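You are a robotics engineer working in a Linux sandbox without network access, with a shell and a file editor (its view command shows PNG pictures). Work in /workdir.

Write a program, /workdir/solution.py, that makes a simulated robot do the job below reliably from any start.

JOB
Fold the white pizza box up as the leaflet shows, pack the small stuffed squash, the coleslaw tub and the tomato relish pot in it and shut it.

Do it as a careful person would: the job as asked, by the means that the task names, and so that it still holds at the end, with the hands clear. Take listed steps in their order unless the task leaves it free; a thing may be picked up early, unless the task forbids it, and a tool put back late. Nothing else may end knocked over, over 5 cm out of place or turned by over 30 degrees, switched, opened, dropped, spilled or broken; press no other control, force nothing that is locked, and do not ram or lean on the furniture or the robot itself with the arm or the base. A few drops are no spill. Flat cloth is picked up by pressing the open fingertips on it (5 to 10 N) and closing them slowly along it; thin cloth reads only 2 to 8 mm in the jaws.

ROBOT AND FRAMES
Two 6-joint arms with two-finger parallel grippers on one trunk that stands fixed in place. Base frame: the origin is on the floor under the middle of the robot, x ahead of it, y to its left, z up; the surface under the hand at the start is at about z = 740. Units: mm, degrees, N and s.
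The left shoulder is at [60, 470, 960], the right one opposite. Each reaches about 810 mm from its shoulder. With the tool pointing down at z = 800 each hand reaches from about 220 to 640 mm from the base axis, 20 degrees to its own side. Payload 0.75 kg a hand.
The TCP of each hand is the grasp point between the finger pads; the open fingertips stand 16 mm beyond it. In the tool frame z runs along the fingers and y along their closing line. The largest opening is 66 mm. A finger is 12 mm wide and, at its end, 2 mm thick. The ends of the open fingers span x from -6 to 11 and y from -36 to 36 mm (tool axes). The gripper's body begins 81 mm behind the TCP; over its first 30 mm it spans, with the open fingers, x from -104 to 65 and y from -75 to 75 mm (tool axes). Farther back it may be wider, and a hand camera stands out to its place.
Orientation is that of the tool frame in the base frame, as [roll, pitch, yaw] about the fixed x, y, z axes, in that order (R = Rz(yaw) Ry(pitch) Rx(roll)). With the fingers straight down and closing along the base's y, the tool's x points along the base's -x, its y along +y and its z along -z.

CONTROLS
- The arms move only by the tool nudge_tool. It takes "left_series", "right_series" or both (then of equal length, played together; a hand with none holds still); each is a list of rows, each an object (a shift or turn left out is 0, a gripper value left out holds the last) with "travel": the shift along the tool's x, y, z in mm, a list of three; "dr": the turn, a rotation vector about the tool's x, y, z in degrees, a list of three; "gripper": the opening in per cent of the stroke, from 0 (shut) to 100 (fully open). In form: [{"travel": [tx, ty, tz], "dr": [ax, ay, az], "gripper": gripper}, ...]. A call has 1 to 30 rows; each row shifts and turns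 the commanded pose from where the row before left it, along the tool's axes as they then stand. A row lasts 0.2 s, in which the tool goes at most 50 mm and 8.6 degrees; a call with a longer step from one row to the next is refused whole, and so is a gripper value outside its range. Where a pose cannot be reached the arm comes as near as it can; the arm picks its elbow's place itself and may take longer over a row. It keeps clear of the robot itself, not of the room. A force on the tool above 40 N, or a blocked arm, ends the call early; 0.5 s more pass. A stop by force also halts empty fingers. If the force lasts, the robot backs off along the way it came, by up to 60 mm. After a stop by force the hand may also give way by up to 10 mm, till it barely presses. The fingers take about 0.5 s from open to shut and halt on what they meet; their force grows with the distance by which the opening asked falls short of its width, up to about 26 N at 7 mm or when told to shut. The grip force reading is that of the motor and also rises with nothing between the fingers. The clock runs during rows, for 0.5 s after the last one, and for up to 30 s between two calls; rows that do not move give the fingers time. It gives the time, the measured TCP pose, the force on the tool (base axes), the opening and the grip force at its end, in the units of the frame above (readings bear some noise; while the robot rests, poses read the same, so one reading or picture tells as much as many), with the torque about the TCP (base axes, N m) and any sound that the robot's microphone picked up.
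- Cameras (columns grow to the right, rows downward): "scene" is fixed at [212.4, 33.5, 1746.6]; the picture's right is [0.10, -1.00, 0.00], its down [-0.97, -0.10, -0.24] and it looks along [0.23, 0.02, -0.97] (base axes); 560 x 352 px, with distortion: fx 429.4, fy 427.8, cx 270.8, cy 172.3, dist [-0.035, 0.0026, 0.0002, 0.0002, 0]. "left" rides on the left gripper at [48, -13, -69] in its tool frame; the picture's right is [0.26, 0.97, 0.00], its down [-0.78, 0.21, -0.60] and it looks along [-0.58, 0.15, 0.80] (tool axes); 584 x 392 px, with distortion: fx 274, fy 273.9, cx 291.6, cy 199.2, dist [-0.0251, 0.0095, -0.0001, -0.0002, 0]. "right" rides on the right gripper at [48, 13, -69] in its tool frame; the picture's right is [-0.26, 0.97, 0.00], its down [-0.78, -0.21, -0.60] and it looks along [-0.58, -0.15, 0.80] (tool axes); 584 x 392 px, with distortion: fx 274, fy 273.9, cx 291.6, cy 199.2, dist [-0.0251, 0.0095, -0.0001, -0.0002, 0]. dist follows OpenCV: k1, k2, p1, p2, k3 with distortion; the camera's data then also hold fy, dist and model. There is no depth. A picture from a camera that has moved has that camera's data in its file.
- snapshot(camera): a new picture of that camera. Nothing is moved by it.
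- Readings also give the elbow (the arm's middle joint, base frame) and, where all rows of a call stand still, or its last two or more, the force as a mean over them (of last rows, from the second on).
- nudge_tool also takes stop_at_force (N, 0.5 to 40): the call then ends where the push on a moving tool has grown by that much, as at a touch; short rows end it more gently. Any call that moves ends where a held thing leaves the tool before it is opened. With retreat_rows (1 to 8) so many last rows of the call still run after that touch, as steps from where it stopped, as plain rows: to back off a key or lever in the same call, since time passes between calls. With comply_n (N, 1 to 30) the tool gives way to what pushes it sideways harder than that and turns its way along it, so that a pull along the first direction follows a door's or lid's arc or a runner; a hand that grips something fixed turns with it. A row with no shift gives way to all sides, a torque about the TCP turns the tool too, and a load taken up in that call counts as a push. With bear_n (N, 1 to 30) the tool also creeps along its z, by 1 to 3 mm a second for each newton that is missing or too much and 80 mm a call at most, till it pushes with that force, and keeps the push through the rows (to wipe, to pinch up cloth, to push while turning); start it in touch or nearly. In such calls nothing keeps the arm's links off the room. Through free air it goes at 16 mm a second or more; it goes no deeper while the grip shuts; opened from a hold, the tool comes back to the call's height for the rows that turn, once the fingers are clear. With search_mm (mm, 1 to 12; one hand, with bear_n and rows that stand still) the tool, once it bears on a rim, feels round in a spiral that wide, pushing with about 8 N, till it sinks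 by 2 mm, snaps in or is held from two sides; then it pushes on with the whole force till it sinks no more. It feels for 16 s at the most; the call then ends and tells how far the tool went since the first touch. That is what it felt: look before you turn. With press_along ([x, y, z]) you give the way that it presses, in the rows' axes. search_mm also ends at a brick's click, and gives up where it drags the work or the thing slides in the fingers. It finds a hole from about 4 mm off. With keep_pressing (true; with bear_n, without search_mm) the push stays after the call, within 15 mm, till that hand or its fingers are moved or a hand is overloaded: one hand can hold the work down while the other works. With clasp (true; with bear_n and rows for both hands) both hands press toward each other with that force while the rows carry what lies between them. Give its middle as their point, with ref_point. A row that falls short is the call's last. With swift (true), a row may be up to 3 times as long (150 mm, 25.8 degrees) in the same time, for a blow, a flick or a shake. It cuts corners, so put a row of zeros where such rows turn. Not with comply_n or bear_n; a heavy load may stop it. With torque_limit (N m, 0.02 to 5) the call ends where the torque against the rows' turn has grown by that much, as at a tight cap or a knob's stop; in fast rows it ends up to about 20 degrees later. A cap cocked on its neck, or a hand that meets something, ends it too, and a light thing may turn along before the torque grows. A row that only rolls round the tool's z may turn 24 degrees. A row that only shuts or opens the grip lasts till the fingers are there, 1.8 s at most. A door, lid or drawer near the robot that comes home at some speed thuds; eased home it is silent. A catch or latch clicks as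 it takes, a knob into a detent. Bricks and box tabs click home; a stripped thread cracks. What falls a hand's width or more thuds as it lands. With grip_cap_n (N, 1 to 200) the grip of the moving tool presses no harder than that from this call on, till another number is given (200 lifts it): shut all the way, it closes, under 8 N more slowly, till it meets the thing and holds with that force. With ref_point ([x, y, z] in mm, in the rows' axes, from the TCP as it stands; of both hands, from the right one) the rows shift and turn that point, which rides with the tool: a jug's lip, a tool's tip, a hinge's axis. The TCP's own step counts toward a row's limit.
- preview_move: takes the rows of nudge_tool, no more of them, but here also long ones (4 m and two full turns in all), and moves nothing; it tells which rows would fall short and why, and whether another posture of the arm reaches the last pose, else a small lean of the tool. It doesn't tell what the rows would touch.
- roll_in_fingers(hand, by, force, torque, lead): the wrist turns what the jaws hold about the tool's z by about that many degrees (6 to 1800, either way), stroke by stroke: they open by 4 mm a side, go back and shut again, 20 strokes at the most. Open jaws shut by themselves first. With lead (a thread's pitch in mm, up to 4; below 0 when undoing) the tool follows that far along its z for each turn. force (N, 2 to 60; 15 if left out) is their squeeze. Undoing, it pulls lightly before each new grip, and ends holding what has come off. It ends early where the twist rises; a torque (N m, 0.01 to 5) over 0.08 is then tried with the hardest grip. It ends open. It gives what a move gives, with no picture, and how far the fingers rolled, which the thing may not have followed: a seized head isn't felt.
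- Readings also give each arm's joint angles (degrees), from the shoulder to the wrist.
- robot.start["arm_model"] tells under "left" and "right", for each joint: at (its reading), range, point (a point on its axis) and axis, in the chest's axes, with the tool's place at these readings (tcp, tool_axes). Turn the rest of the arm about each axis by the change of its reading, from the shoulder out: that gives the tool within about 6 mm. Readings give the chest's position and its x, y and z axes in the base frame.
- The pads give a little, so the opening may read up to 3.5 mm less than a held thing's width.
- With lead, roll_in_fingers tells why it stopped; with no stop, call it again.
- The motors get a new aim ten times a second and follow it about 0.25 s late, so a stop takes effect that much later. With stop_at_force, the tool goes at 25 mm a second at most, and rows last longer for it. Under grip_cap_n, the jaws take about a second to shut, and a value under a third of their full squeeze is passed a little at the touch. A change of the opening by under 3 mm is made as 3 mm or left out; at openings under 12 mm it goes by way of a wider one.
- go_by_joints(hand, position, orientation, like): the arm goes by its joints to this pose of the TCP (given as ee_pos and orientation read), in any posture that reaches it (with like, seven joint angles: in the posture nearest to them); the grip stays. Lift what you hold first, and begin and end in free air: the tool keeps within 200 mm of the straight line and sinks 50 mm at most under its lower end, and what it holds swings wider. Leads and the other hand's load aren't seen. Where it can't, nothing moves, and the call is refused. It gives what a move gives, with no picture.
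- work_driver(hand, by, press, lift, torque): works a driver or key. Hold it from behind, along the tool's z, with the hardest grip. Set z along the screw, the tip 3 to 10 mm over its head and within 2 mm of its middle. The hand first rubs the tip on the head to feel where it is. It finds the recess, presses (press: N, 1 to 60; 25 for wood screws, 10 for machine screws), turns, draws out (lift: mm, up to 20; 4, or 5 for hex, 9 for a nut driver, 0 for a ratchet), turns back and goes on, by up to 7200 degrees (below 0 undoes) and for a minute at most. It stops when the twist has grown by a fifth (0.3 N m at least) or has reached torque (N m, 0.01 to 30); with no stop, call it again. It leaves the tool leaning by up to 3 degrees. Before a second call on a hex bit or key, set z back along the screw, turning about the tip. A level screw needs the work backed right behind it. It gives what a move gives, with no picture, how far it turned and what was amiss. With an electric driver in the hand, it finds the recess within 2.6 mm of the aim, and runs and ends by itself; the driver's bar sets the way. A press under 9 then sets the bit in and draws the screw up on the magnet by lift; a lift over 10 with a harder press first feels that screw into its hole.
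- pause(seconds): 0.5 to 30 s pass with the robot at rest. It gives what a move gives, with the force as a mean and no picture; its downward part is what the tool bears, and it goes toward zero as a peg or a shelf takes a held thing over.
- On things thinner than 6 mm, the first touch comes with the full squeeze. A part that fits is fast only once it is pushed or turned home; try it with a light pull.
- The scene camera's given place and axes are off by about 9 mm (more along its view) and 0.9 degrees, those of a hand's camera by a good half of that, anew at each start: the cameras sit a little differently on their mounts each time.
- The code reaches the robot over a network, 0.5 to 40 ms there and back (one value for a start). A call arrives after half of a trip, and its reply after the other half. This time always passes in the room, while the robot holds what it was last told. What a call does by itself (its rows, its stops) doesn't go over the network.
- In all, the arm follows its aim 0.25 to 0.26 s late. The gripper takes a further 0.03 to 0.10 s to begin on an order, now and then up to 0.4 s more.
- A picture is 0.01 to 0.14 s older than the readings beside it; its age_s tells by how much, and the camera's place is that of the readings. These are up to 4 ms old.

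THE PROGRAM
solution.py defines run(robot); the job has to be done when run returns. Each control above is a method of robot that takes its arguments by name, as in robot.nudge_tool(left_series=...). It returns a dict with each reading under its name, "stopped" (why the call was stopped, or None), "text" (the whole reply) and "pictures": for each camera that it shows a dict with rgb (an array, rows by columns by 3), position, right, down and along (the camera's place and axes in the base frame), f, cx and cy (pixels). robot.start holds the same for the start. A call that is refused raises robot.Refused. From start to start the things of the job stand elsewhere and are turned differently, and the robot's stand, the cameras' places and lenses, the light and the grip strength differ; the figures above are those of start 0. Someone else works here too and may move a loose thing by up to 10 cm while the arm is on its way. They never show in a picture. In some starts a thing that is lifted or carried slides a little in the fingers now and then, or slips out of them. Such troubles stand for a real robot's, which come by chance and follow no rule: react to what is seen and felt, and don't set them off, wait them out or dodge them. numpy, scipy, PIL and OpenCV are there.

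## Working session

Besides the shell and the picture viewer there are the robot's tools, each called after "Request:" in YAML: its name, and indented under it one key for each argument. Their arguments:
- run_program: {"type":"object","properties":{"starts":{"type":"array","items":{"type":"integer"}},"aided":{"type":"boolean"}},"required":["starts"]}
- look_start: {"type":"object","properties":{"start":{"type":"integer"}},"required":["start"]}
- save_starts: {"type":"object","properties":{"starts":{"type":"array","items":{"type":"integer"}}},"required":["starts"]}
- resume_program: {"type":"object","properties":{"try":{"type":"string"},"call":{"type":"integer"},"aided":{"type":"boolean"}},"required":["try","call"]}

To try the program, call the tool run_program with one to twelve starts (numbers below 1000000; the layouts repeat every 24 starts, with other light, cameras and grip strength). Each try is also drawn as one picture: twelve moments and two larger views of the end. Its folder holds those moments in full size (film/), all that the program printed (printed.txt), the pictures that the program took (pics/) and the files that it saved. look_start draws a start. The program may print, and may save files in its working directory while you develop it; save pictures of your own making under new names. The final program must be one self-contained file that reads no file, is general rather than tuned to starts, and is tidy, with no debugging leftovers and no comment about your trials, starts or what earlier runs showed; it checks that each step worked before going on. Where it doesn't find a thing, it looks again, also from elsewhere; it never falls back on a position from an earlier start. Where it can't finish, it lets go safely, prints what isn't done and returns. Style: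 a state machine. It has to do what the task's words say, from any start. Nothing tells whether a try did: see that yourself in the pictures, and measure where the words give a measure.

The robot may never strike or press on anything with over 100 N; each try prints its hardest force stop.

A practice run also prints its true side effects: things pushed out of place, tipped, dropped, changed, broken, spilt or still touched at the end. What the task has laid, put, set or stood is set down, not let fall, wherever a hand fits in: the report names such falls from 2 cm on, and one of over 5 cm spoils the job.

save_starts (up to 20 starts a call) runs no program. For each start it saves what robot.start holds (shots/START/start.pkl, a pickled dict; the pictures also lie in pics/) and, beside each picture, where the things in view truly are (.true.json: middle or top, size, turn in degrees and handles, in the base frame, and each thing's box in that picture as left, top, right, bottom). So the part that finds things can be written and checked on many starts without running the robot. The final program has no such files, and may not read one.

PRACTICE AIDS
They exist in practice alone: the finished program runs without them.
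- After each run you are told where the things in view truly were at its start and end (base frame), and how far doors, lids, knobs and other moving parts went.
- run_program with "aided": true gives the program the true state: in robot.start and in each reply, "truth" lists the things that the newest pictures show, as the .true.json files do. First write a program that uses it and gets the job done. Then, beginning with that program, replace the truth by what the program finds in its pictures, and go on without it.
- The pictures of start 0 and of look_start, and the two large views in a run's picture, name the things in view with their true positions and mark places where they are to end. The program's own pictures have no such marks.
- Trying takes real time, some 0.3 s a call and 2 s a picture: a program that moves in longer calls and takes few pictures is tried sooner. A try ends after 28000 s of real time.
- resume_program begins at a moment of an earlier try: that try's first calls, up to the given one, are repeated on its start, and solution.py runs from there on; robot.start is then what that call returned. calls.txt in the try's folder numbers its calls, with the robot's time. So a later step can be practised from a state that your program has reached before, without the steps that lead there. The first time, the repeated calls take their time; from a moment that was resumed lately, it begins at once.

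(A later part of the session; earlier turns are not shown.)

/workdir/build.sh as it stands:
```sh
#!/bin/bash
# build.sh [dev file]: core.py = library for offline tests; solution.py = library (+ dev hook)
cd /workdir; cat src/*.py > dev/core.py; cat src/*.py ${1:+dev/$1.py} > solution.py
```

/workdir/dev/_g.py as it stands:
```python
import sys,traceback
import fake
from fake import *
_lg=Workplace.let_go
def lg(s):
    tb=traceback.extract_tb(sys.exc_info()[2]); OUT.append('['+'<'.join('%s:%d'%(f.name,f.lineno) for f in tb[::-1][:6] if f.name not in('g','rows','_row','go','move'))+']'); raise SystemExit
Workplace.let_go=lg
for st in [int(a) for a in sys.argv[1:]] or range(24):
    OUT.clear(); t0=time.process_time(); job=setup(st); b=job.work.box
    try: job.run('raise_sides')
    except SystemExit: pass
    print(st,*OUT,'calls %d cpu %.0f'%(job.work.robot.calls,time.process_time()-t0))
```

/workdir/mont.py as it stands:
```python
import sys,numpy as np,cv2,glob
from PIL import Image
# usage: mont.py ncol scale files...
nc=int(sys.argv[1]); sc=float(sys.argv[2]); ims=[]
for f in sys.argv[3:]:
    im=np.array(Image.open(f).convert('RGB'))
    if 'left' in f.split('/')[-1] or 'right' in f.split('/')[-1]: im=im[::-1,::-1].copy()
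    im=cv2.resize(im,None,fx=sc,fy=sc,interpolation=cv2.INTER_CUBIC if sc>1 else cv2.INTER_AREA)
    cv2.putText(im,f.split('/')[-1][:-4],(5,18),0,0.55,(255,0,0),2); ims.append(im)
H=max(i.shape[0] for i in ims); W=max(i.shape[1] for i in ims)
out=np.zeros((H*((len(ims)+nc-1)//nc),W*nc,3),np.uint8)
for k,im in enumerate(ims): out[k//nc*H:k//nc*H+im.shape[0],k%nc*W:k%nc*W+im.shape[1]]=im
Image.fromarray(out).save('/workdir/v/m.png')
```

```bash
cd /workdir; cat src/g_fold.py
```

```text
# ---------------------------------------------------------------- folding

class Crease(NamedTuple):
    """How a panel is bent up. Card springs back by about half, so it is bent well past where it is to rest."""
    panel: int
    length: float
    places: tuple  # along the crease
    rest: float  # the least angle at which it has to stay
    goal: float  # of a stroke
    hold: float = 0
    sweep: tuple = ()  # goal, radius and hold of the stroke that folds a panel over once it stands
    beside: tuple = ()
    first: tuple = (30, 12)  # tilt and squeeze of the first stroke, in which only friction holds the edge
    squeeze: float = 9


FRONT_EARS = (NEAR_FRONT_EAR, FAR_FRONT_EAR)
SIDE_CREASES = [Crease(side, 48.6, (0, -45, 45), 79, 132, 0, (165, 30, 8), (EARS[sx, -1], EARS[sx, 1]))
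                for sx, side in SIDES.items()]
# Squeezed harder, the roll buckles at the inner wall's crease instead.
ROLL_CREASE = Crease(TOP, 53, (-10, 15), 71, 135, 2, (150, 28, 3), (INNER, *FRONT_EARS), (44, 8), 8)
# The stroke that takes the front wall upright has to begin from well up.
WALL_CREASE = Crease(FRONT, 51, (-10, 15), 25, 66, beside=(TOP, INNER, NEAR_SIDE, FAR_SIDE, *FRONT_EARS))
UPRIGHT_CREASE = WALL_CREASE._replace(rest=43, goal=86, hold=22)
LID_CREASES = [*(Crease(wing, 40.2, (0, -25, 25), 41, 88, 5) for wing in WINGS.values()),
               Crease(FLAP, 40.5, (0, -45, 45), 97, 125, 0, (178, 27, 10))]


class Stroke(Step):
    """The open fingers straddle a crease: the inner one holds the card down, the outer one takes the panel's edge up."""
    PRESS, STEEPEST, DEEPEST = 25, 47, 46
    ASIDE = 6

    def __init__(self, crease, along, finger):
        panel = PANELS[crease.panel]
        self.crease, self.finger = crease, finger
        self.out, self.axis = panel.out, np.cross(panel.out, Z)
        self.middle = panel.crease + along * self.axis + Z * CARD / 2
        self.inset = 14  # of the inner fingertip, from the crease
        self.keys, self.spots = {1: [self.way(-7, OPEN, aside=self.ASIDE / 2)]}, [self.middle + self.out * (crease.length + 5)]
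        self.inset = 40
        self.keys[1] += [self.way(0, OPEN, up=75), self.way(24, 50), self.way(self.STEEPEST, 40)]

    @classmethod
    def options(cls, crease):
        return [cls(crease, along, finger) for along in crease.places for finger in (1, -1)]

    def way(self, tilt, width, press=0, up=0, aside=0, grip=None):
        return Way(self.middle + self.out * (aside - self.inset) + Z * up, turn(self.axis * tilt) @ frame(-Z, self.out * self.finger),
                   width, -self.finger, -Z * press - self.out * 2 * (press > 20), grip)

    def widest(self, rest):
        """The inset at which the outer finger just clears the edge of a panel at this angle."""
        return OPEN - self.crease.length * (cosd(rest) - .1 * sind(rest))

    def span(self, angle, tilt):
        """The opening with the panel at this angle and its edge on the outer finger, which tapers."""
        length, inset = self.crease.length, self.inset
        height = length * sind(angle - tilt) - inset * sind(tilt)
        return inset * cosd(tilt) + length * cosd(angle - tilt) - .1 * height + CARD / 2 * abs(sind(angle - tilt))

    def carried(self, rest, tilt):
        """The panel's angle if its edge stays where it first met the outer finger."""
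        return tilt + np.degrees(np.arcsin(np.minimum(1, self.inset * sind(tilt) / self.crease.length + sind(rest))))

    def carry_out(self, work):
        hand, crease = work.right, self.crease
        self.inset = min(self.widest(work.box.angles[crease.panel]) - 4, self.DEEPEST)
        work.approach(hand, self.way(0, OPEN, up=work.ceiling(), aside=self.ASIDE))
        level = self.land(work)
        rest = work.box.angles[crease.panel]
        if crease.sweep and rest > 52:
            reached = self.sweep(work, *crease.sweep)
            for ear in set(crease.beside) & set(EARS.values()) if crease in SIDE_CREASES else ():
                work.box = work.box.bent(ear, -9, 5)  # splayed by the floor
        else:
            reached = self.bend(work, rest, level)
        self.straighten(work, rest)
        work.expect(crease.panel, max(rest, .58 * (reached - 8)), crease.beside)
        work.withdraw(hand, [self.way(3, OPEN), self.way(3, OPEN, up=5, aside=-4),
                             self.way(0, OPEN, up=work.ceiling() + 10, aside=-4)], [crease.panel])

    def land(self, work):
        """Set the inner fingertip down and check where; returns the tilt at which the stroke begins."""
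        hand, aside = work.right, self.ASIDE
        for _ in range(3):
            rest = work.box.angles[self.crease.panel]
            self.inset = min(self.widest(rest) - 4, self.DEEPEST)
            if rest < 7:
                work.home_in(hand, work.placed([self.way(-2, OPEN, up=16, aside=aside), self.way(-7, OPEN, up=11)]))
                level = self.rock(work)
            else:
                work.home_in(hand, work.placed([self.way(0, OPEN, up=10, aside=aside), self.way(0, OPEN, up=6)]))
                work.touch(hand, self.way(0, OPEN, 16))
                level = 0
            work.see(hand, [HELD])
            self.inset = (self.middle - work.box.local(hand.tip(-self.finger))) @ self.out
            if 4 < self.inset < self.widest(work.box.angles[self.crease.panel]) + 1 and (rest >= 7 or level < -.6):
                work.bear(hand, work.placed([self.way(level, OPEN, self.PRESS)]))
                return level
            work.move(hand, work.placed([self.way(0, OPEN), self.way(0, OPEN, up=10)]))
            aside = 0
        raise Setback("the fingers do not come down across the crease")

    def rock(self, work):
        """Touch the table with the outer fingertip and the card with the inner; returns the tilt at which both touch."""
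        hand = work.right
        work.bear(hand, work.placed([self.way(-7, OPEN, up=5), self.way(-7, OPEN, 20, up=5)]))
        outer = hand.tip(self.finger)[2]
        work.bear(hand, work.placed([self.way(1, OPEN, 20)]))
        inner = hand.tip(-self.finger)[2]
        hand.raised(TABLE + CARD - inner)
        return np.degrees((outer - inner) / OPEN)

    def bend(self, work, rest, level):
        """Pinch the edge and lean inward about the inner fingertip; returns about how far the panel got."""
        hand, goal = work.right, self.crease.goal
        steepest, squeeze = self.crease.first if rest < 7 else (self.STEEPEST, self.crease.squeeze)
        tilts, slack = np.arange(10, steepest + 1), np.clip(self.inset, 6, 11)
        top = tilts[min(np.searchsorted(self.carried(rest, tilts), goal), len(tilts) - 1)]
        ways = []
        for tilt in np.linspace(level, top, 10):
            angle = min(goal, self.carried(rest, tilt), tilt + max(45, rest + (goal - top - rest) * tilt / top))
            width = self.span(angle, tilt)
            ways.append(self.way(tilt, width - 2 * bool(ways), self.PRESS, grip=max(width - slack, self.span(goal, tilt) - 3)))
        work.bear(hand, work.placed(ways[:1] * 3), grip_cap_n=squeeze)
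        if not work.bear(hand, work.placed(ways[1:])):
            return (rest + angle) / 2
        if goal > 100 and angle > top + 42:
            widths = np.linspace(hand.opening, self.span(goal, top), 5)[[1, 2, 3, 4, 4]]
            work.move(hand, work.placed([self.way(top, width, self.PRESS) for width in widths]), swing=6, grip_cap_n=14)
            angle = goal
        if self.crease.hold and angle > goal - 10:
            work.wait(self.crease.hold)
        return angle

    def sweep(self, work, goal, radius, hold):
        """Fold a standing panel over with the outer fingertip on its face."""
        poses = [(15, 62), (28, 54)]
        for angle in np.linspace(110, goal, 6):
            out, up = self.inset + radius * cosd(angle) + 2.4 * sind(angle), radius * sind(angle) - 2.4 * cosd(angle) - 1.4
            poses.append((min(self.STEEPEST, atand(up, out)), np.hypot(out, up)))
        if work.bear(work.right, work.placed([self.way(*pose, self.PRESS - 2) for pose in poses]), grip_cap_n=200):
            work.wait(hold)
            work.move(work.right, work.placed([self.way(tilt, width + 3, 18) for tilt, width in poses[-2:0:-1]]))
        return goal

    def straighten(self, work, rest):
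        """Let the panel spring back and stand the hand upright again, still holding the card down."""
        hand = work.right
        along = hand.pose()[1][:, 2] @ work.box.axes
        top, width = max(atand(along @ self.out, -along[2]), 1), hand.opening
        ways = [self.way(top, width, 20, grip=width + 4)]
        for share in np.linspace(1, 0, int(top / 8) + 2)[1:]:
            ways.append(self.way(top * share, OPEN - max(0, 62 - width) * share ** (4 if rest < 7 else 1.4), 18))
        work.move(hand, work.placed(ways))


class WallStroke(Stroke):
    """The front wall is raised by its top corner. Once it is upright, the inner finger eases the roll back open a little."""
    STEEPEST, ASIDE = 45, 12

    def bend(self, work, rest, level):
        reached, hand = super().bend(work, rest, level), work.right
        for side in SIDES.values():
            work.box = work.box.bent(side, min(work.box.angles[side], 78), 5)  # the ears ride up on the wall
        if reached > 76:
            ways = work.placed([self.way(tilt, self.span(reached + 2 * (tilt < 20), tilt), self.PRESS)
                                for tilt in (40, 33, 26, 19, 12, 6, 3)])
            if work.bear(hand, ways[:4], each=2, grip_cap_n=10) and work.bear(hand, ways[4:], each=2, grip_cap_n=14):
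                work.wait(8)
            work.box = work.box.bent(TOP, 64, 5)
        return reached


class Orbit(Step):
    """One fingertip holds the floor down near a corner while the other goes round it and pushes the ear in, low down.

    Places are given from the corner: along the flat ear, inward, and with a lean that keeps the finger off the ear's top.
    """
    ANCHOR, PRESS, HOLD, REST = (-30, 25), 23, 3, 66
    PATH = [(12, -26, 6), (29, -4, 14), (30, 4, 14), (29, 12, 14), (25.5, 20, 12), (20, 26.5, 9), (12.5, 32, 6),
            (4, 35, 3), (-5.5, 36, 0), (-16, 33.5, 0)]
    BACK = [(-5.5, 36, 0), (4, 36, 0), (22, 25, 0)]

    def __init__(self, corner, finger):
        self.corner, self.finger = corner, finger
        self.keys = {1: [self.way(self.PATH[0], up=75)] + [self.way(place) for place in self.PATH[:2] + self.PATH[3::3]]}
        self.spots = [self.keys[1][1].point]

    @classmethod
    def options(cls, corner):
        return [cls(corner, finger) for finger in (1, -1)]

    def way(self, place, press=0, up=0):
        (sx, sy), (along, inward, leaning) = self.corner, place
        anchor = vec(sx * (SIDE_X - self.ANCHOR[1]), sy * (EAR_Y + self.ANCHOR[0]), CARD)
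        span = vec(-sx * (inward - self.ANCHOR[1]), sy * (along - self.ANCHOR[0]), 0)
        closing, onward = unit(span), sx * sy * np.cross(Z, unit(span))
        if np.cross(self.finger * closing, -Z) @ onward < 0:
            leaning *= 1.6
        axes = turn(np.cross(closing, Z) * 4.5) @ frame(onward * sind(leaning) - Z * cosd(leaning), self.finger * closing)
        return Way(anchor + Z * (up + 5 * sind(leaning)), axes, min(OPEN, norm(span)), -self.finger, -Z * press)

    def carry_out(self, work):
        hand, ear, first, last = work.right, EARS[self.corner], self.PATH[0], self.BACK[-1]
        work.approach(hand, self.way(first, up=work.ceiling()))
        work.home_in(hand, work.placed([self.way(first, up=8)]))
        work.touch(hand, self.way(first, 16))
        if work.move(hand, work.placed([self.way(place, self.PRESS) for place in self.PATH]), grip_cap_n=200):
            work.wait(self.HOLD)
        work.move(hand, work.placed([self.way(place, self.PRESS - 4) for place in self.BACK]))
        work.expect(ear, self.REST, [SIDES[self.corner[0]]])
        above = self.way(last, up=work.ceiling())
        work.withdraw(hand, [self.way(last), above, above._replace(width=OPEN)], [ear])


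class SecondOrbit(Orbit):
    """A back ear is folded almost onto its side, so that it stays square and the back wall can rise behind it."""
    ANCHOR, PRESS, HOLD, REST = (-22, 63), 20, 5, 99
    PATH = [(37, 32, 0), (24, 33, 0), (10, 35, 0), (-5, 35, 0), (-18, 32, 0), (-28, 27, 0), (-32, 24, 0)]
    BACK = [(-28, 27, 0), (-18, 32, 0), (-5, 35, 0), (10, 35, 0), (22, 33, 0)]


class Lock(Step):
    """Push the front wall upright, roll its inner wall over the ears and squeeze the tabs into their slots."""

    def __init__(self, x, finger):
        self.x, self.finger = x, finger
        self.keys = {1: [self.way(125, 110, -20, OPEN), self.way(30, 50, -20, OPEN), self.way(10, 45, 18, 50),
                         self.way(25, 10, 12, 30)]}

    @classmethod
    def options(cls):
        return [cls(-10, 1), cls(10, -1)]

    def way(self, y, z, tilt, width, press=0, pull=0, outer=False, grip=None):
        """A waypoint of the inner fingertip, or of the outer one."""
        return Way(vec(self.x, y, z), about(0, tilt) @ frame(-Z, Y * self.finger), width,
                   self.finger if outer else -self.finger, -Z * press - Y * pull, grip)

    def go(self, work, *ways, **options):
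        return work.move(work.right, work.placed(ways), step=6, swing=6, **options)

    def where(self, work, outer=False):
        return work.box.local(work.right.tip(self.finger if outer else -self.finger))[1:]

    def carry_out(self, work):
        hand = work.right
        work.approach(hand, self.way(*self.first_touch(work.box) + (22, 35), -20, OPEN))
        if not (self.push_up(work) and self.free_ears(work)):
            self.give_up(work)
            return
        self.roll_over(work)
        work.heard = ""
        self.seat(work)
        seated = 6.5 < hand.opening < 11.5
        y, z = self.where(work, outer=True)
        shift = y - WALL_Y - 2
        self.go(work, *[self.way(y + 4, z, 3, 30 if seated else OPEN, outer=True)] * 3)
        work.box = work.box.moved(work.box.axes @ Y * shift)
        if "click" in work.heard:
            for panel, angle in ((FRONT, 89.5), (TOP, 82.5), (INNER, 96.5), *((p, 89) for p in (*SIDES.values(), *FRONT_EARS))):
                work.box = work.box.bent(panel, angle, 1.5)
        else:
            self.expect_loose(work, 30)
        rising = self.way(WALL_Y + 6, 110, 0, 30 if seated else OPEN, outer=True)
        work.withdraw(hand, [rising, rising._replace(width=OPEN)], [FRONT])

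    def give_up(self, work):
        """Let the walls spring back."""
        y, z = self.where(work)
        work.box = work.box.moved(work.box.axes @ Y * (y - 52))
        self.expect_loose(work, 4)
        work.withdraw(work.right, [self.way(52, z + 4, -15, OPEN), self.way(80, 85, -15, OPEN), self.way(95, 115, -10, OPEN)], [FRONT])

    @staticmethod
    def expect_loose(work, inner):
        work.box = work.box.bent(FRONT, 44, 12).bent(TOP, 72, 8).bent(INNER, inner, 3 + inner / 3)
        for panel, angle in (*((side, 86) for side in SIDES.values()), *((ear, 80) for ear in FRONT_EARS)):
            work.box = work.box.bent(panel, angle, 6)

    @staticmethod
    def first_touch(box):
        wall, inner = box.angles[FRONT], box.angles[[FRONT, TOP, INNER]].sum()
        return vec(WALL_Y + WALL * cosd(wall) + 46 * cosd(inner) + 2.4 * sind(inner),
                   CARD / 2 + WALL * sind(wall) + 46 * sind(inner) - 2.4 * cosd(inner))

    def push_up(self, work):
        """The inner fingertip draws the box along by the inner wall while it takes that down onto the ears.

        This raises the front wall; tells whether it came up far enough.
        """
        y, z = self.first_touch(work.box)
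        work.home_in(work.right, work.placed([self.way(y + 14, z - 6, -20, OPEN)]), within=2.5)
        self.go(work, self.way(y + 1, z - 8, -20, OPEN), self.way(y - 26, z - 13, -20, OPEN, 1, 1), self.way(y - 46, 65, -20, OPEN, 2, 1),
                self.way(y - 66, 60, -17, OPEN, 3, 2), grip_cap_n=200)
        self.go(work, self.way(y - 80, 56, -15, OPEN, 4, 3), self.way(y - 89, 53, -12, OPEN, 6, 3))
        self.go(work, self.way(y - 91, 52, -12, OPEN, 13, 4))
        if self.where(work)[1] > 51:
            self.go(work, self.way(y - 98, 55, -12, OPEN, 6, 4), self.way(y - 108, 51, -12, OPEN, 14, 5))
        return 40 < self.where(work)[1] < 53

    def free_ears(self, work):
        """The outer fingertip feels for the wall's top and holds it, while the inner one lets the ears spring back.

        Tells whether the wall stayed up.
        """
        hand = work.right
        y, z = self.where(work)
        hand.settle(-Z * 14)
        self.go(work, *(self.way(y, z, -12, width, 14, 2) for width in (60, 54, 48, 42, 36, 32, 32, 32, 32)), grip_cap_n=4)
        wide, narrow = hand.opening + 4, hand.opening - 7
        over, onto = np.degrees((vec(58, 50.5) - self.where(work)[1]) / hand.opening)
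        poses = (-12, wide), (over, wide), (over, narrow), (over, narrow)
        self.go(work, *(self.way(y, z, *pose, 14, 2) for pose in poses), self.way(y, z, onto, narrow, 16, 2), grip_cap_n=200)
        y, z = self.where(work, outer=True)
        self.go(work, self.way(y, z, onto - 3, narrow, 24, 6, True), self.way(y - 3, z, -12, narrow, 24, 9, True))
        self.go(work, *[self.way(y - 7, z, -16, narrow - 4, 24, 9, True)] * 2)
        if self.where(work, outer=True)[1] < min(z - 3.5, 46.5):
            return False
        self.go(work, self.way(y - 7, z, 0, narrow - 4, 22, 7, True), self.way(y - 7, z, 8, narrow - 4, 18, 5, True))
        return True

    def roll_over(self, work):
        """The outer finger steps off the top to hang outside, and the inner one takes the inner wall down to it."""
        hand = work.right
        (y, z), width = self.where(work), hand.opening
        hand.settle(-Z * 14)
        self.go(work, self.way(y, z - 2, 18, width, 13, 2), *[self.way(y, z - 2, 18, width + 16, 13, 2)] * 2,
                self.way(y, z - 4, 0, width + 12, 13, 2))
        (y, z), radius = self.where(work), width - 2
        hinge = y + np.sqrt(max(1, radius ** 2 - (WALL + CARD - z) ** 2))
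        for angle, tilt, press, slack in ((210, 0, 13, 2), (220, 1, 13, 1), (230, 2, 12, 0), (240, 2, 11, -1),
                                          (250, 3, 9, -2), (260, 4, 7, -2)):
            inward, down = -radius * cosd(angle) - 1.4 * sind(angle), -radius * sind(angle) + 1.4 * cosd(angle)
            self.go(work, self.way(hinge - inward, WALL + CARD / 2 - down, tilt, 8.2 + inward + slack, press))

    def seat(self, work):
        """The tabs jam on the floor short of their slots; rocking the squeezed wall walks them on."""
        hand = work.right
        y = self.where(work, outer=True)[0]
        for tilts in ((5, 5, 5, 5), *[(13, 13, -5, -5, 5)] * 5):
            self.go(work, *(self.way(y, 20, tilt, 12, outer=True, grip=0) for tilt in tilts))
            if hand.opening < 11.5:
                break
        self.go(work, *[self.way(y, 13, 3, 12, outer=True, grip=0)] * 2)
```

```bash
cd /workdir; cat src/h_lid.py; cat dev/hook.py; cat dev/all.sh
```

```text
# ---------------------------------------------------------------- the lid

def by_lid(x, along, out, back, total):
    """A point along the lid from its crease and out from its inner face, with the back wall and the lid at these angles."""
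    return (vec(x, -WALL_Y - WALL * cosd(back), CARD / 2 + WALL * sind(back))
            + along * vec(0, -cosd(total), sind(total)) + out * vec(0, sind(total), cosd(total)))


class RaiseLid(Step):
    """The left hand holds the floor down. The right one lifts the lid by a wing, then takes it in the fork of its
    fingers and leans it far over the box, so that it stays standing."""
    PRESS, FARTHEST = 18, 152

    def __init__(self, box, heading, tilt, wing, finger):
        ahead = vec(cosd(heading), sind(heading), 0)
        self.anchor = Way(vec(-20, 5, CARD), frame(ahead * sind(tilt) - Z * cosd(tilt), -ahead), 0)
        self.wing, self.finger, self.flat = wing, finger, lid_angle(box) < 14
        self.keys = {-1: [self.anchor.shifted(Z * 90), self.anchor, self.retreat()],
                     1: [self.fork(22, back=90)] + [self.fork(angle) for angle in (22, 60, 97, 125, self.FARTHEST)]}
        self.more_keys = {1: [self.pinch(0, 50, 95), self.pinch(0, 50), self.pinch(62)]} if self.flat else {}

    @classmethod
    def options(cls, box):
        return [cls(box, *anchor, wing, finger) for anchor in ((-79, 28), (-58, 36)) for wing in (1, -1) for finger in (1, -1)]

    def retreat(self):
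        return self.anchor.shifted(vec(-10, 170, 135))

    def pinch(self, angle, width=3, height=9, inset=2):
        return Way(by_lid(self.wing * (LID_X - inset), 75, height, angle, angle), about(0, -.45 * angle) @ frame(-Z, -X),
                   width, self.wing, grip=0 if width <= 3 else None)

    def fork(self, angle, width=OPEN, off=0, down=0, back=0):
        """The lower fingertip lies on the lid's outer face, and the flap between the fingers."""
        axes = about(0, np.clip(160 - angle, 12, 75)) @ frame(-Z, Y * self.finger)
        point = by_lid(0, 113 + np.clip((70 - angle) / 3, 0, 15), -CARD / 2 - off, min(angle, 90), angle)
        return Way(point - back * axes[:, 2], axes, width, -self.finger, down * vec(0, cosd(angle), -sind(angle)))

    def carry_out(self, work):
        left = work.left
        work.park([work.right], work.ceiling())
        if not left.calibrated:
            work.calibrate(left)
        work.approach(left, self.anchor.shifted(Z * 90)._replace(width=OPEN))
        work.glide(left, work.placed([self.anchor.shifted(Z * 60), self.anchor.shifted(Z * 10)]), grip_cap_n=200)
        work.touch(left, self.anchor._replace(push=-Z * self.PRESS))
        if self.flat:
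            self.lift(work)
        self.lean_over(work)
        for panel, angle, doubt in ((BACK, 46, 7), (LID, 30, 7), (NEAR_WING, 38, 6), (FAR_WING, 38, 6), (FLAP, 103, 3)):
            work.box = work.box.bent(panel, angle, doubt)
        work.park([work.right], work.ceiling() + 15)
        work.glide(left, [left.here()._replace(width=OPEN)] * 3)
        if not work.see(left) or work.box.doubts[[BACK, LID]].max() > 4:
            work.find(left, (BACK, LID))

    def lift(self, work):
        hand = work.right
        work.approach(hand, self.pinch(0, OPEN, 95, 6))
        work.home_in(hand, work.placed([self.pinch(0, 52, 50, 6), self.pinch(0, 52, 9, 6)]))
        closing = [self.pinch(0, *way) for way in ((36, 6, 4), (28, 7, 3), (20, 8), (12, 9))]
        work.move(hand, work.placed(closing + [self.pinch(0)] * 4), grip_cap_n=200)
        if not 1 < hand.opening < 7:
            raise Setback("the lid's wing is not between the fingers")
        if not work.move(hand, work.placed([self.pinch(angle) for angle in (10, 20, 30, 40, 50, 62)]), step=12, grip_cap_n=16):
            work.box = work.box.bent(BACK, 10, 8)
            raise Setback("the lid's wing slipped away")
        work.wait(4)
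        work.move(hand, work.placed([self.pinch(angle) for angle in (50, 40, 32)]), step=20)
        work.move(hand, work.placed([self.pinch(32, width, inset=5) for width in (15, 30, 45, 50)]))
        work.box = work.box.bent(BACK, 21, 6).bent(WINGS[self.wing], 50, 4)
        work.withdraw(hand, [self.pinch(32, 50, inset=5).shifted(Z * 50), self.pinch(0, OPEN, 160, 5)])
        if lid_angle(work.box) < 14:
            raise Setback("the lid has not come up")

    def lean_over(self, work):
        hand, left, start = work.right, work.left, lid_angle(work.box)
        work.travel(hand, self.fork(start, off=9, back=90).placed(work.box), work.ceiling() + 30)
        work.home_in(hand, work.placed([self.fork(start, off=9, back=55)]), within=2.5)
        work.glide(hand, work.placed([self.fork(start, off=9)]), step=20)
        work.move(hand, work.placed([self.fork(angle) for angle in np.linspace(start, 97, 9)]), step=15, free=True)
        work.move(hand, work.placed([self.fork(97, 46)] * 2 + [self.fork(97, 46, down=8)]), grip_cap_n=200)
        work.move(left, work.placed([self.anchor, self.anchor.shifted(-85 * self.anchor.axes[:, 2]), self.retreat()]))
        onward = ((105, 46, 7), (115, 46, 5), (125, 46, 3), (135, 50, 0), (145, 50, 0), (self.FARTHEST, 50, 0))
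        if work.move(hand, work.placed([self.fork(angle, width, down=down) for angle, width, down in onward]), step=12):
            work.wait(10)
        work.move(hand, work.placed([self.fork(angle, 52) for angle in (140, 130, 120)]
                                    + [self.fork(angle, off=.9 * (120 - angle)) for angle in (110, 100, 90, 80)]
                                    + [self.fork(80, off=36, back=60)]), step=15)


class Clasp(Step):
    """With shut fingers, each hand lays a wing in by its edge, and both bring the lid down between them.

    Near the end the fingers roll inward from the wings' edges onto the lid's, so that the walls can pass.
    """
    ALONG, LEAD, DRIFT, OUT, ROLLED = 105, 7, 19, 26.5, 147

    def __init__(self, box):
        self.back, self.start = box.angles[BACK], lid_angle(box)
        self.wings = {side: box.angles[wing] for side, wing in WINGS.items()}
        self.keys = {side: [self.lookout(side), self.on_wing(side, self.start, 0, gap=45),
                            self.on_wing(side, self.start, .7), self.on_wing(side, 105, .7), self.on_wing(side, 122, 1),
                            self.on_wing(side, self.ROLLED, 1), self.on_lid(side, 173, 9), self.on_lid(side, 173, 12, gap=25, up=70)]
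                     for side in WINGS}

    def point(self, x, along, out, total):
        share = np.clip((total - self.start) / (135 - self.start), 0, 1)
        return by_lid(x, along, out, self.back + (90 - self.back) * share, total) + Y * self.DRIFT * share

    @staticmethod
    def axes(side, total, out):
        trail = np.interp(total, [77, 110, 150, 175], [36, 28, 8, 0])
        return frame(-vec(side * sind(out), -cosd(out) * sind(trail), cosd(out) * cosd(trail)), -X)

    def lookout(self, side):
        return Way(vec(side * 185, -110, 225), self.axes(side, 175, self.OUT))

    def on_wing(self, side, total, share, press=0, gap=0):
        wing = self.wings[side] + (93 - self.wings[side]) * share
        x = LID_X + 40 * cosd(wing) + CARD / 2 * sind(wing) + 1.1 + gap
        return Way(self.point(side * x, self.ALONG, 40 * sind(wing) + self.LEAD, total), self.axes(side, total, self.OUT),
                   0, push=-X * side * press)

    def on_lid(self, side, total, out, press=0, gap=0, up=0):
        fingers = self.axes(side, self.ROLLED, self.OUT)[:, 2]
        depth = (40 + self.LEAD + CARD / 2) / (fingers @ vec(0, sind(self.ROLLED), cosd(self.ROLLED)))
        along = self.ALONG - depth * (fingers @ vec(0, -cosd(self.ROLLED), sind(self.ROLLED)))
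        axes = self.axes(side, total, out)
        contact = self.point(side * (LID_X + CARD / 2 + gap), along, -CARD / 2, total) + Z * up
        return Way(contact + axes @ vec(0, -side * (2.08 + .434 * depth), depth), axes, 0, push=-X * side * press)

    def both(self, work, way, poses, **options):
        return work.go({hand: work.placed([way(side, *pose) for pose in poses]) for side, hand in work.hands.items()}, **options)

    def carry_out(self, work):
        work.approach(work.right, self.lookout(1))
        work.travel(work.left, self.lookout(-1).placed(work.box), work.ceiling())
        work.align(work.left)
        self.__init__(work.box)
        for side, hand in work.hands.items():
            work.home_in(hand, work.placed([self.on_wing(side, self.start, 0, gap=gap) for gap in (45, 12)]), grip_cap_n=200)
        laying = [(self.start, share, press) for share, press in ((0, 0), (.15, 0), (.3, 1), (.45, 2), (.6, 3), (.7, 4))]
        rising = [(total, .7, 5) for total in np.linspace(self.start, max(self.start, 110), 6)[1:]]
        tucking = [(114, .8, 6), (118, .9, 7)] + [(total, 1, 8) for total in range(122, self.ROLLED + 1, 5)]
        rolling = [(self.ROLLED + k, out, 8) for k, out in enumerate((21, 15, 9))] + [(total, 9, 8) for total in (154, 159, 164, 169, 173)]
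        stages = ([(self.on_wing, laying), (self.on_wing, rising)] + [(self.on_wing, [pose] * 2) for pose in tucking]
                  + [(self.on_lid, [pose] * 2) for pose in rolling])
        if not all(self.both(work, way, poses) for way, poses in stages):
            work.box = work.box.bent(BACK, 60, 14).bent(LID, 45, 14)
            raise Setback("the lid would not come down")
        self.both(work, self.on_lid, [(173, 9, 4), (173, 9), (173, 9, 0, 15), (173, 12, 0, 25, 70)])
        work.park([work.left], 90)
        work.glide(work.right, [work.right.here().shifted(Z * 40)._replace(width=OPEN)])
        shut = work.box.bent(BACK, 87, 3).bent(LID, 77, 6).bent(NEAR_WING, 89, 2).bent(FAR_WING, 89, 2)
        work.decide(work.right, [shut, work.box.bent(BACK, 55, 10).bent(LID, 42, 10)])


class Press(Step):
    """Push the lid down until it is flush with the walls."""
    SPOT = vec(0, 52, WALL + CARD)

    def __init__(self, heading, tilt):
        self.way = Way(self.SPOT, lean(heading, tilt), 0)
        self.keys = {1: [self.way.shifted(Z * 85), self.way]}

    @classmethod
    def options(cls):
        return [cls(heading, tilt) for tilt in (0, 18) for heading in (90, 135, 45, 0, 180)]

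    def carry_out(self, work):
        hand, above = work.right, self.way.shifted(Z * 85)._replace(width=OPEN)
        work.approach(hand, above)
        work.home_in(hand, work.placed([self.way.shifted(Z * 62)]), grip_cap_n=200)
        work.move(hand, work.placed([self.way]), step=8)
        for press in (3, 6, 9, 13, 17):
            if work.box.local(hand.tip())[2] > self.SPOT[2] + 1.5:
                work.move(hand, work.placed([self.way._replace(push=-Z * press)]))
        work.wait(8)
        work.box = work.box.bent(BACK, 89, 2).bent(LID, 88, 5)
        work.withdraw(hand, [self.way, self.way.shifted(Z * 40), above], [LID])


# ---- dev hook
import pickle, sys, time, zlib, traceback
np.set_printoptions(precision=1,suppress=True,linewidth=250,formatter={'float':lambda v:'%.1f'%v})
_N={'right side':1,'left side':2,'right front ear':3,'left front ear':4,'right back ear':5,'left back ear':6,'front wall':7,'wall top':8,'inner wall':9,'back wall':10,'lid':11,'right lid wing':12,'left lid wing':13,'lid flap':14}
_S='B ns fs nfe ffe nbe fbe fw wt iw bw l nw fwg fl'.split()
class D: at={}; calls=0; truth=None; ang=np.zeros(15); shown=np.zeros(15); t=0; box=None; tilt=0; pics=0; z=0; things={}; states=[]; shots=[]; work=None; stop=None; limit=1500
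def log(*a):
    with open('out.txt','a') as f: f.write(' '.join(str(x) for x in a)+'\n')
_print=print
def print(*a): log('PRINT',*a)
def _truth(r):
    for t in r.get('truth') or []:
        n=t['name']
        if n=='white pizza box': D.box=Box(vec(*t['centre'][:2],740),wrap(t['yaw']-180)); D.tilt=t['tilt']; D.z=t['centre'][2]
        elif n[16:] in _N and n.startswith('white'): D.ang[_N[n[16:]]]=t['now']
        elif 'centre' in t: D.things[n]=t
def _tr():
    o=[]
    for i in range(15):
        if abs(D.ang[i]-D.shown[i])>=1.5: o.append('%s=%.0f'%(_S[i],D.ang[i])); D.shown[i]=D.ang[i]
    for n,t in D.things.items():
        p=vec(*t['centre'],t.get('tilt',0))
        if n in D.at and norm(p-D.at[n])>2: o.append('%s %.0f,%.0f,%.0f t%.0f'%(n.split()[-1],*p)+(' B%s'%D.box.local(p[:3])[:2] if D.box else '')); D.at[n]=p
        D.at.setdefault(n,p)
    if D.box is not None: o.append('box %.0f,%.0f %.0f'%(*D.box.centre[:2],D.box.yaw)+(' z%.0f t%.0f'%(D.z,D.tilt) if D.tilt or D.z>742 else ''))
    return ' '.join(o)
def _who():
    f=sys._getframe(2); o=[]
    while f and len(o)<2:
        if f.f_code.co_name not in('go','move','bear','glide','_go','<genexpr>','<listcomp>','_see'): o.append('%s:%d'%(f.f_code.co_name,f.f_lineno) if not o else f.f_code.co_name)
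        f=f.f_back
    return '<'.join(o)
_take0=Body._take
def _take(s,r):
    D.calls+=1; D.t=r['time_s']; _take0(s,r); _truth(r); D.last=r
    if r['stopped']: log('  STOP',r['stopped'][:110])
    for l in r['text'].splitlines():
        if l.startswith('heard') or 'out of reach' in l: log('  ',l[:160])
Body._take=_take
_go0=Body.go
def _go(s,paths,*a,**k):
    ok=_go0(s,paths,*a,**k); o=[]
    for h,w in paths.items():
        b=s.box; tb=D.box or b
        o+=[h.name[0],'e',(h.pose()[0]-h.pose(h.aim.joints)[0])@b.axes,'tip',tb.local(h.tip(w[-1].finger)),'F',h.force@b.axes,'op %.1f/%.0f'%(h.opening,D.last[h.name+'_gripper_force'])]
    for h in paths: open('joints.txt','a').write(' '.join(['%d %d %d %d'%(D.calls,h.side,ok,bool(k.get('free')))]+['%.3f'%v for v in (*h.aim.joints,*inverse(h.side,*h.aim.sent),*h.joints,*h.aim.play,*h.aim.sag,*h.force)]+[_who()])+'\n')
    log('   %d %s'%(D.calls,_who()),*o,_tr()); return ok
Body.go=_go
def _picture(s,c):
    r=s.robot.snapshot(camera=c); D.calls+=1; D.pics+=1; _truth(r); D.pic=r['pictures'][c]; D.cam=c; return D.pic
Body.picture=_picture
_fit0=Workplace.fit
def _fit(s,view,doubts):
    t0=time.process_time(); f=_fit0(s,view,doubts)
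    D.shots.append(dict(n=D.pics,call=D.calls,cam=D.cam,lens={k:v for k,v in D.pic.items() if k!='rgb'},eye=view.eye,axes=view.axes,pivot=view.pivot,box=tuple(s.box),doubts=doubts,truth=D.box and tuple(D.box._replace(angles=D.ang.copy())))); pickle.dump(D.shots,open('shots.pkl','wb'))
    if not f: log('  LOOK %d %s FAILED'%(D.pics,D.cam),_tr()); return f
    b=f.box; o=[]
    for i in range(1,15):
        if s.box.doubts[i]>3 or abs(b.angles[i]-D.ang[i])>4: o.append('%s %.0f(%.0f)~%.1f'%(_S[i],b.angles[i],D.ang[i],b.doubts[i]))
    log('  LOOK %d %s %.0f %.2f blur %.1f'%(D.pics,D.cam,f.score,f.share,f.blur),'moved',s.box.local(b.centre)[:2],'%.1f'%(b.yaw-s.box.yaw),*(['err',D.box.local(b.centre)[:2],'%.1f'%(b.yaw-D.box.yaw)] if D.box else []),'rise %.1f'%(f.view.pivot-view.pivot)[2],rotvec(f.view.axes@view.axes.T)[:2],*o,'%.1fs'%(time.process_time()-t0))
    return f
Workplace.fit=_fit
_note0=Workplace.note
def _note(s,view,item,least):
    r=_note0(s,view,item,least); t=[t for n,t in D.things.items() if item.food.name in n]
    D.spots.append(dict(n=D.pics,cam=D.cam,lens={k:v for k,v in D.pic.items() if k!='rgb'},eye=view.eye,axes=view.axes,pivot=view.pivot,food=item.food.name,foot=item.foot,heading=item.heading,truth=t)); pickle.dump(D.spots,open('spots.pkl','wb'))
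    log('  SPOT %d %s %s %.2f'%(D.pics,D.cam,item.food.name,item.score),item.foot,'%.0f'%item.heading,'level',r and r.foot[2],*(['err',item.foot[:2]-t[0]['centre'][:2],'%.0f'%((item.heading-t[0]['yaw'])%180-90)] if t else [])); return r
Workplace.note=_note; D.spots=[]
_cal0=Hand.calibrate
def _cal(s,si,box,known):
    log('  CAL',s.name,[('%.0f %.2f %.1f'%(f.score,f.share,f.blur)) for _,f in si],s.camera[0]); b=_cal0(s,si,box,known)
    log('  offsets',s.offsets,s.shift,'res',[np.round(b.at(*f.box.local(f.view.pivot))-s.pose(j)[0],1).tolist() for j,f in si],'err',D.box and D.box.local(b.centre),D.box and b.yaw-D.box.yaw); return b
Hand.calibrate=_cal
_choose0=Workplace.choose
def _choose(s,tasks,later=()):
    t0=time.process_time(); st=_choose0(s,tasks,later)
    if not st: log(' NOSTEP',type(tasks[0][0]).__name__); return st
    log(' STEP',type(st).__name__,{k:(_S[v.panel] if k=='crease' else v) for k,v in vars(st).items() if k in('crease','finger','corner','middle','x','pick','place','wing')},'margin %.0f'%st.margin(s,Places.of(s.box))[0],'at',s.box.centre[:2],'%.0f'%s.box.yaw,'cpu %.1f'%(time.process_time()-t0)); return st
Workplace.choose=_choose
for _c in (Drag,Slide):
    def _wrap(f):
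        def g(s,work,path): log(' CARRY',type(s).__name__,s.way.point,work.box.centre[:2],'%.0f'%work.box.yaw,'->',path[-1].centre[:2],'%.0f'%path[-1].yaw); return f(s,work,path)
        return g
    _c.carry=_wrap(_c.carry)
def _state(name,f):
    def g(s):
        log('== %s call %d t %.0f cpu %.0f'%(name,D.calls,D.t,time.process_time()),'angles',' '.join('%s=%.0f'%(_S[i],a) for i,a in enumerate(s.work.box.angles) if a>3))
        w=s.work; r,room=w.robot,w.room; w.robot=w.room=None
        if room is not None and not getattr(D,'room',0): D.room=1; pickle.dump(vars(room),open('room.pkl','wb'))
        D.states.append((D.calls,name,_plain(s),D.ang.copy())); w.robot,w.room=r,room; pickle.dump(D.states,open('states.pkl','wb'))
        if name==D.stop or D.calls>D.limit: return 'done'
        return f(s)
    return g
def _plain(o):
    if isinstance(o,(Job,Workplace,Hand)): return ('obj',type(o).__name__,{k:_plain(v) for k,v in vars(o).items() if k!='hands'})
    if isinstance(o,tuple) and hasattr(o,'_fields'): return ('nt',type(o).__name__,[_plain(v) for v in o])
    if isinstance(o,dict): return ('dict','',[(_plain(k),_plain(v)) for k,v in o.items()])
    return copy.deepcopy(o)
def _unplain(o):
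    if isinstance(o,tuple) and len(o)==3 and isinstance(o[0],str):
        if o[0]=='dict': return {_unplain(k):_unplain(v) for k,v in o[2]}
        c=globals()[o[1]]
        if o[0]=='nt': return c(*map(_unplain,o[2]))
        x=c.__new__(c); vars(x).update({k:_unplain(v) for k,v in o[2].items()}); return x
    if isinstance(o,dict): return {k:_unplain(v) for k,v in o.items()}
    return o
for _n,_f in list(vars(Job).items()):
    if callable(_f) and _f.__code__.co_argcount==1 and not _n.startswith('_') and _n not in ('locked',): setattr(Job,_n,_state(_n,_f))
RESUME=None
def run(robot):
    _truth(robot.start)
    try:
        if RESUME:
            import base64
            (D.calls,name,st,D.ang),room=min(pickle.loads(zlib.decompress(base64.b64decode(RESUME))),key=lambda r:norm(_unplain(r[0][2]).work.right.reading[0]-robot.start['right_ee_pos'])); old=_unplain(st); job=Job(robot); w=old.work
            w.robot=robot; w.hands={-1:w.left,1:w.right}; w.room=Room.__new__(Room); vars(w.room).update(room)
            for k,v in vars(job.work).items(): vars(w).setdefault(k,v)
            vars(job).update(vars(old)); job.run(name)
        else: Job(robot).run()
    except Exception: log(traceback.format_exc())
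    log('END call %d t %.0f cpu %.0f'%(D.calls,D.t,time.process_time()),' '.join('%s=%.0f'%(_S[i],a) for i,a in enumerate(D.ang) if a>3))
cd /workdir; ./build.sh; cd dev; export OMP_NUM_THREADS=1 OPENBLAS_NUM_THREADS=1
python3 _g.py 0 1 2 3 4 5 6 7 8 9 10 11 > /tmp/a.txt 2>&1 & python3 _g.py 12 13 14 15 16 17 18 19 20 21 22 23 > /tmp/b.txt 2>&1; wait; cat /tmp/a.txt /tmp/b.txt | sed 's/FRONT FRONT/FRONT/'
```

```bash
cd /workdir; ls runs/090_start12 runs/090_start12/pics | head -30; grep -n "SPOT\|== \|LOOK" runs/090_start12/out.txt | tail -32 | cut -c1-200; cat dev/sh.py
```

```text
runs/090_start12:
calls.txt
film
film.png
out.txt
pics
printed.txt
room.pkl
shots.pkl
solution.py
spots.pkl
states.pkl

runs/090_start12/pics:
000_left.json
000_left.png
000_right.json
000_right.png
000_scene.json
000_scene.png
002_scene.json
002_scene.png
004_right.json
004_right.png
007_right.json
007_right.png
010_right.json
010_right.png
012_right.json
012_right.png
535:  LOOK 104 left 92 0.90 blur 1.4 moved [0.2 0.4] -0.3 err [-1.0 1.0] 0.3 rise -0.4 [0.3 -0.1] 0.1s
539:  LOOK 105 right 51 0.69 blur 1.0 moved [1.5 -1.3] 0.1 err [0.5 -0.2] 0.3 rise 0.6 [-0.2 -0.0] 0.6s
548:  LOOK 106 right 63 0.71 blur 1.4 moved [-3.7 -1.3] -1.1 err [0.2 1.0] 0.2 rise 0.3 [0.1 0.2] bw 21(20)~1.1 nw 47(47)~1.0 1.4s
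561:  LOOK 107 left 38 0.62 blur 2.9 moved [0.5 34.4] -1.5 err [-3.1 2.5] 0.7 rise 0.9 [-0.1 -0.1] bw 46(47)~1.6 l 27(25)~2.3 nw 38(47)~6.0 fwg 38(48)~5.5 1.4s
562:== raise_lid call 512 t 823 cpu 56 angles ns=89 fs=90 nfe=90 ffe=89 nbe=100 fbe=98 fw=90 wt=82 iw=96 bw=46 l=27 nw=38 fwg=38 fl=103
563:== pack call 512 t 823 cpu 56 angles ns=89 fs=90 nfe=90 ffe=89 nbe=100 fbe=98 fw=90 wt=82 iw=96 bw=46 l=27 nw=38 fwg=38 fl=103
565:  SPOT 108 scene relish pot 1.00 [395.5 138.5 750.0] 0 level 750.0 err [-0.5 -1.5] -4
566:  SPOT 108 scene coleslaw tub 1.00 [472.0 143.5 750.0] 0 level 750.0 err [-1.0 -1.5] -4
567:  SPOT 108 scene squash 0.94 [589.0 151.0 750.0] 3 level 750.0 err [-4.0 -1.0] -1
570:  SPOT 109 left relish pot 0.92 [407.4 142.3 743.3] 0 level 750.0 err [11.4 2.3] -4
577:  LOOK 110 left FAILED box 424,-46 6
582:== pack call 527 t 850 cpu 59 angles ns=89 fs=90 nfe=90 ffe=89 nbe=100 fbe=98 fw=90 wt=82 iw=96 bw=46 l=27 nw=38 fwg=38 fl=103
585:  SPOT 111 left coleslaw tub 0.77 [471.4 142.4 747.3] 0 level 750.0 err [-1.6 -2.6] -4
591:  LOOK 112 left FAILED box 424,-46 6
596:== pack call 539 t 868 cpu 60 angles ns=89 fs=90 nfe=90 ffe=89 nbe=100 fbe=98 fw=90 wt=82 iw=96 bw=46 l=27 nw=38 fwg=38 fl=103
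599:  SPOT 113 left squash 0.70 [582.0 150.5 750.0] 4 level 750.0 err [-11.0 -1.5] -0
606:  LOOK 114 left FAILED box 424,-46 6
611:== pack call 552 t 890 cpu 62 angles ns=89 fs=90 nfe=90 ffe=89 nbe=100 fbe=98 fw=90 wt=82 iw=96 bw=46 l=27 nw=38 fwg=38 fl=103
612:== tuck_lid call 552 t 890 cpu 62 angles ns=89 fs=90 nfe=90 ffe=89 nbe=100 fbe=98 fw=90 wt=82 iw=96 bw=46 l=27 nw=38 fwg=38 fl=103
616:  LOOK 115 right FAILED box 424,-46 6
618:  LOOK 116 right 93 0.78 blur 1.6 moved [1.6 -2.8] -0.0 err [-1.5 -0.3] 0.7 rise 0.1 [-0.1 0.2] nw 48(47)~1.8 fwg 38(48)~5.5 0.7s
626:  LOOK 117 right 17 0.73 blur 2.6 moved [-1.7 1.4] 1.5 err [-2.4 0.3] 0.2 rise 0.0 [0.0 0.0] nw 38(47)~6.0 fwg 38(48)~5.5 1.0s
629:  LOOK 118 right 93 0.77 blur 1.7 moved [0.6 0.1] -0.3 err [-1.8 0.4] -0.1 rise 0.6 [0.1 0.5] nw 38(47)~6.0 fwg 47(48)~1.5 0.6s
631:  LOOK 119 left 79 0.76 blur 1.8 moved [0.2 -1.0] 0.3 err [-1.6 -0.7] 0.3 rise 1.5 [0.1 -0.3] nw 21(47)~0.8 0.4s
659:  LOOK 120 right 26 0.77 blur 2.2 moved [3.8 2.8] 0.7 err [-1.8 -1.6] -0.4 rise -0.8 [0.0 0.2] bw 81(91)~1.6 l 92(81)~1.4 0.3s
660:  LOOK 120 right 22 0.66 blur 2.2 moved [3.9 6.1] 0.7 err [-1.6 1.7] -0.3 rise 0.1 [0.0 -0.0] bw 55(91)~10.0 l 42(81)~10.0 nw 21(88)~2.0 fwg 47(87)~2.0 0.3s
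661:== tuck_lid call 597 t 960 cpu 67 angles ns=89 fs=89 nfe=90 ffe=89 nbe=99 fbe=97 fw=86 wt=82 iw=96 bw=81 l=92 nw=89 fwg=89 fl=103
662:== press_lid call 597 t 960 cpu 67 angles ns=89 fs=89 nfe=90 ffe=89 nbe=99 fbe=97 fw=86 wt=82 iw=96 bw=81 l=92 nw=89 fwg=89 fl=103
665:  LOOK 121 right 65 0.77 blur 2.8 moved [-1.3 -2.7] -0.0 err [-3.1 -4.3] -0.4 rise -0.6 [-0.0 0.1] fw 80(89)~0.8 bw 80(91)~1.2 l 91(81)~0.7 0.1s
671:  LOOK 122 right 79 0.78 blur 1.7 moved [0.3 -0.6] -0.0 err [-2.8 -4.9] -0.4 rise 0.5 [-0.0 -0.2] fw 84(89)~0.7 l 87(91)~0.7 0.4s
672:== press_lid call 606 t 978 cpu 67 angles ns=89 fs=88 nfe=91 ffe=92 nbe=99 fbe=97 fw=84 wt=82 iw=96 bw=93 l=87 nw=89 fwg=89 fl=103
673:== clear_hands call 606 t 978 cpu 67 angles ns=89 fs=88 nfe=91 ffe=92 nbe=99 fbe=97 fw=84 wt=82 iw=96 bw=93 l=87 nw=89 fwg=89 fl=103
# sh.py RUN n... : redo the fits of logged shots, draw them
from core import *
import pickle,sys,glob,time
from PIL import Image
np.set_printoptions(precision=1,suppress=True,linewidth=200)
def load(run):
    d=glob.glob('../runs/%s*'%run)[0]; return d,pickle.load(open(d+'/shots.pkl','rb'))
def view_of(d,s):
    f=[x for x in sorted(glob.glob(d+'/pics/*.png'),key=lambda x:int(x.split('/')[-1].split('_')[0])) if '/000_' not in x][s['n']-1:]
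    pic=dict(s['lens'],rgb=np.array(Image.open(f[0]).convert('RGB'))); return View(pic,s['eye'],s['axes'],s['pivot'])
def draw(fit,k=2):
    v=fit.view; im=cv2.resize(v.rgb,None,fx=k,fy=k); e=Edges(v,fit.box); o,w,ins=e.measure(v,2)
    for p,ww,i in zip(v.pixels(e.points),w,ins): cv2.circle(im,tuple(np.int32(p*k+.5)),2,(0,0,255) if not i else (0,200,0) if ww>.3 else (255,0,0),-1)
    return im[::-1,::-1]
if __name__=='__main__':
    d,S=load(sys.argv[1]); ims=[]
    for n in sys.argv[2:]:
        s=[s for s in S if s['n']==int(n)][-1]; v=view_of(d,s); b=Box(*s['box']); b=b._replace(doubts=np.maximum(b.doubts,np.where(b.angles>5,2,.7)))
        f=max((locate(v,b,db) for db in s['doubts']),key=lambda f:f.score); t=Box(*s['truth'])
        print(n,'%.0f %.2f'%(f.score,f.share),t.local(f.box.centre),'%.1f'%(f.box.yaw-t.yaw),'\n exp',b.angles.round(),'\n fit',f.box.angles.round(),'\n tru',t.angles.round()); ims.append(draw(f))
    while len(ims)%2 and len(ims)>1: ims.append(ims[-1]*0)
    ims=[cv2.resize(i,(1168,784)) for i in ims]
    im=ims[0] if len(ims)==1 else np.vstack([np.hstack(ims[i:i+2]) for i in range(0,len(ims),2)])
    Image.fromarray(im if len(ims)==1 else cv2.resize(im,None,fx=.65,fy=.65,interpolation=cv2.INTER_AREA)).save('../v/m.png')
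```

```bash
cd /workdir; ls runs/090_start12/pics/*.png | sort -t/ -k4 -n | tail -16; python3 mont.py 3 0.8 $(ls runs/090_start12/pics/*.png | sort -t/ -k4 -n | tail -15 | sed -n '1p;8p;9p;11p;12p;13p;14p;15p;10p')
```

```text
runs/090_start12/pics/564_left.png
runs/090_start12/pics/566_scene.png
runs/090_start12/pics/568_left.png
runs/090_start12/pics/575_left.png
runs/090_start12/pics/581_left.png
runs/090_start12/pics/587_left.png
runs/090_start12/pics/594_left.png
runs/090_start12/pics/601_left.png
runs/090_start12/pics/608_right.png
runs/090_start12/pics/610_right.png
runs/090_start12/pics/618_right.png
runs/090_start12/pics/621_right.png
runs/090_start12/pics/623_left.png
runs/090_start12/pics/651_right.png
runs/090_start12/pics/653_right.png
runs/090_start12/pics/661_right.png
```

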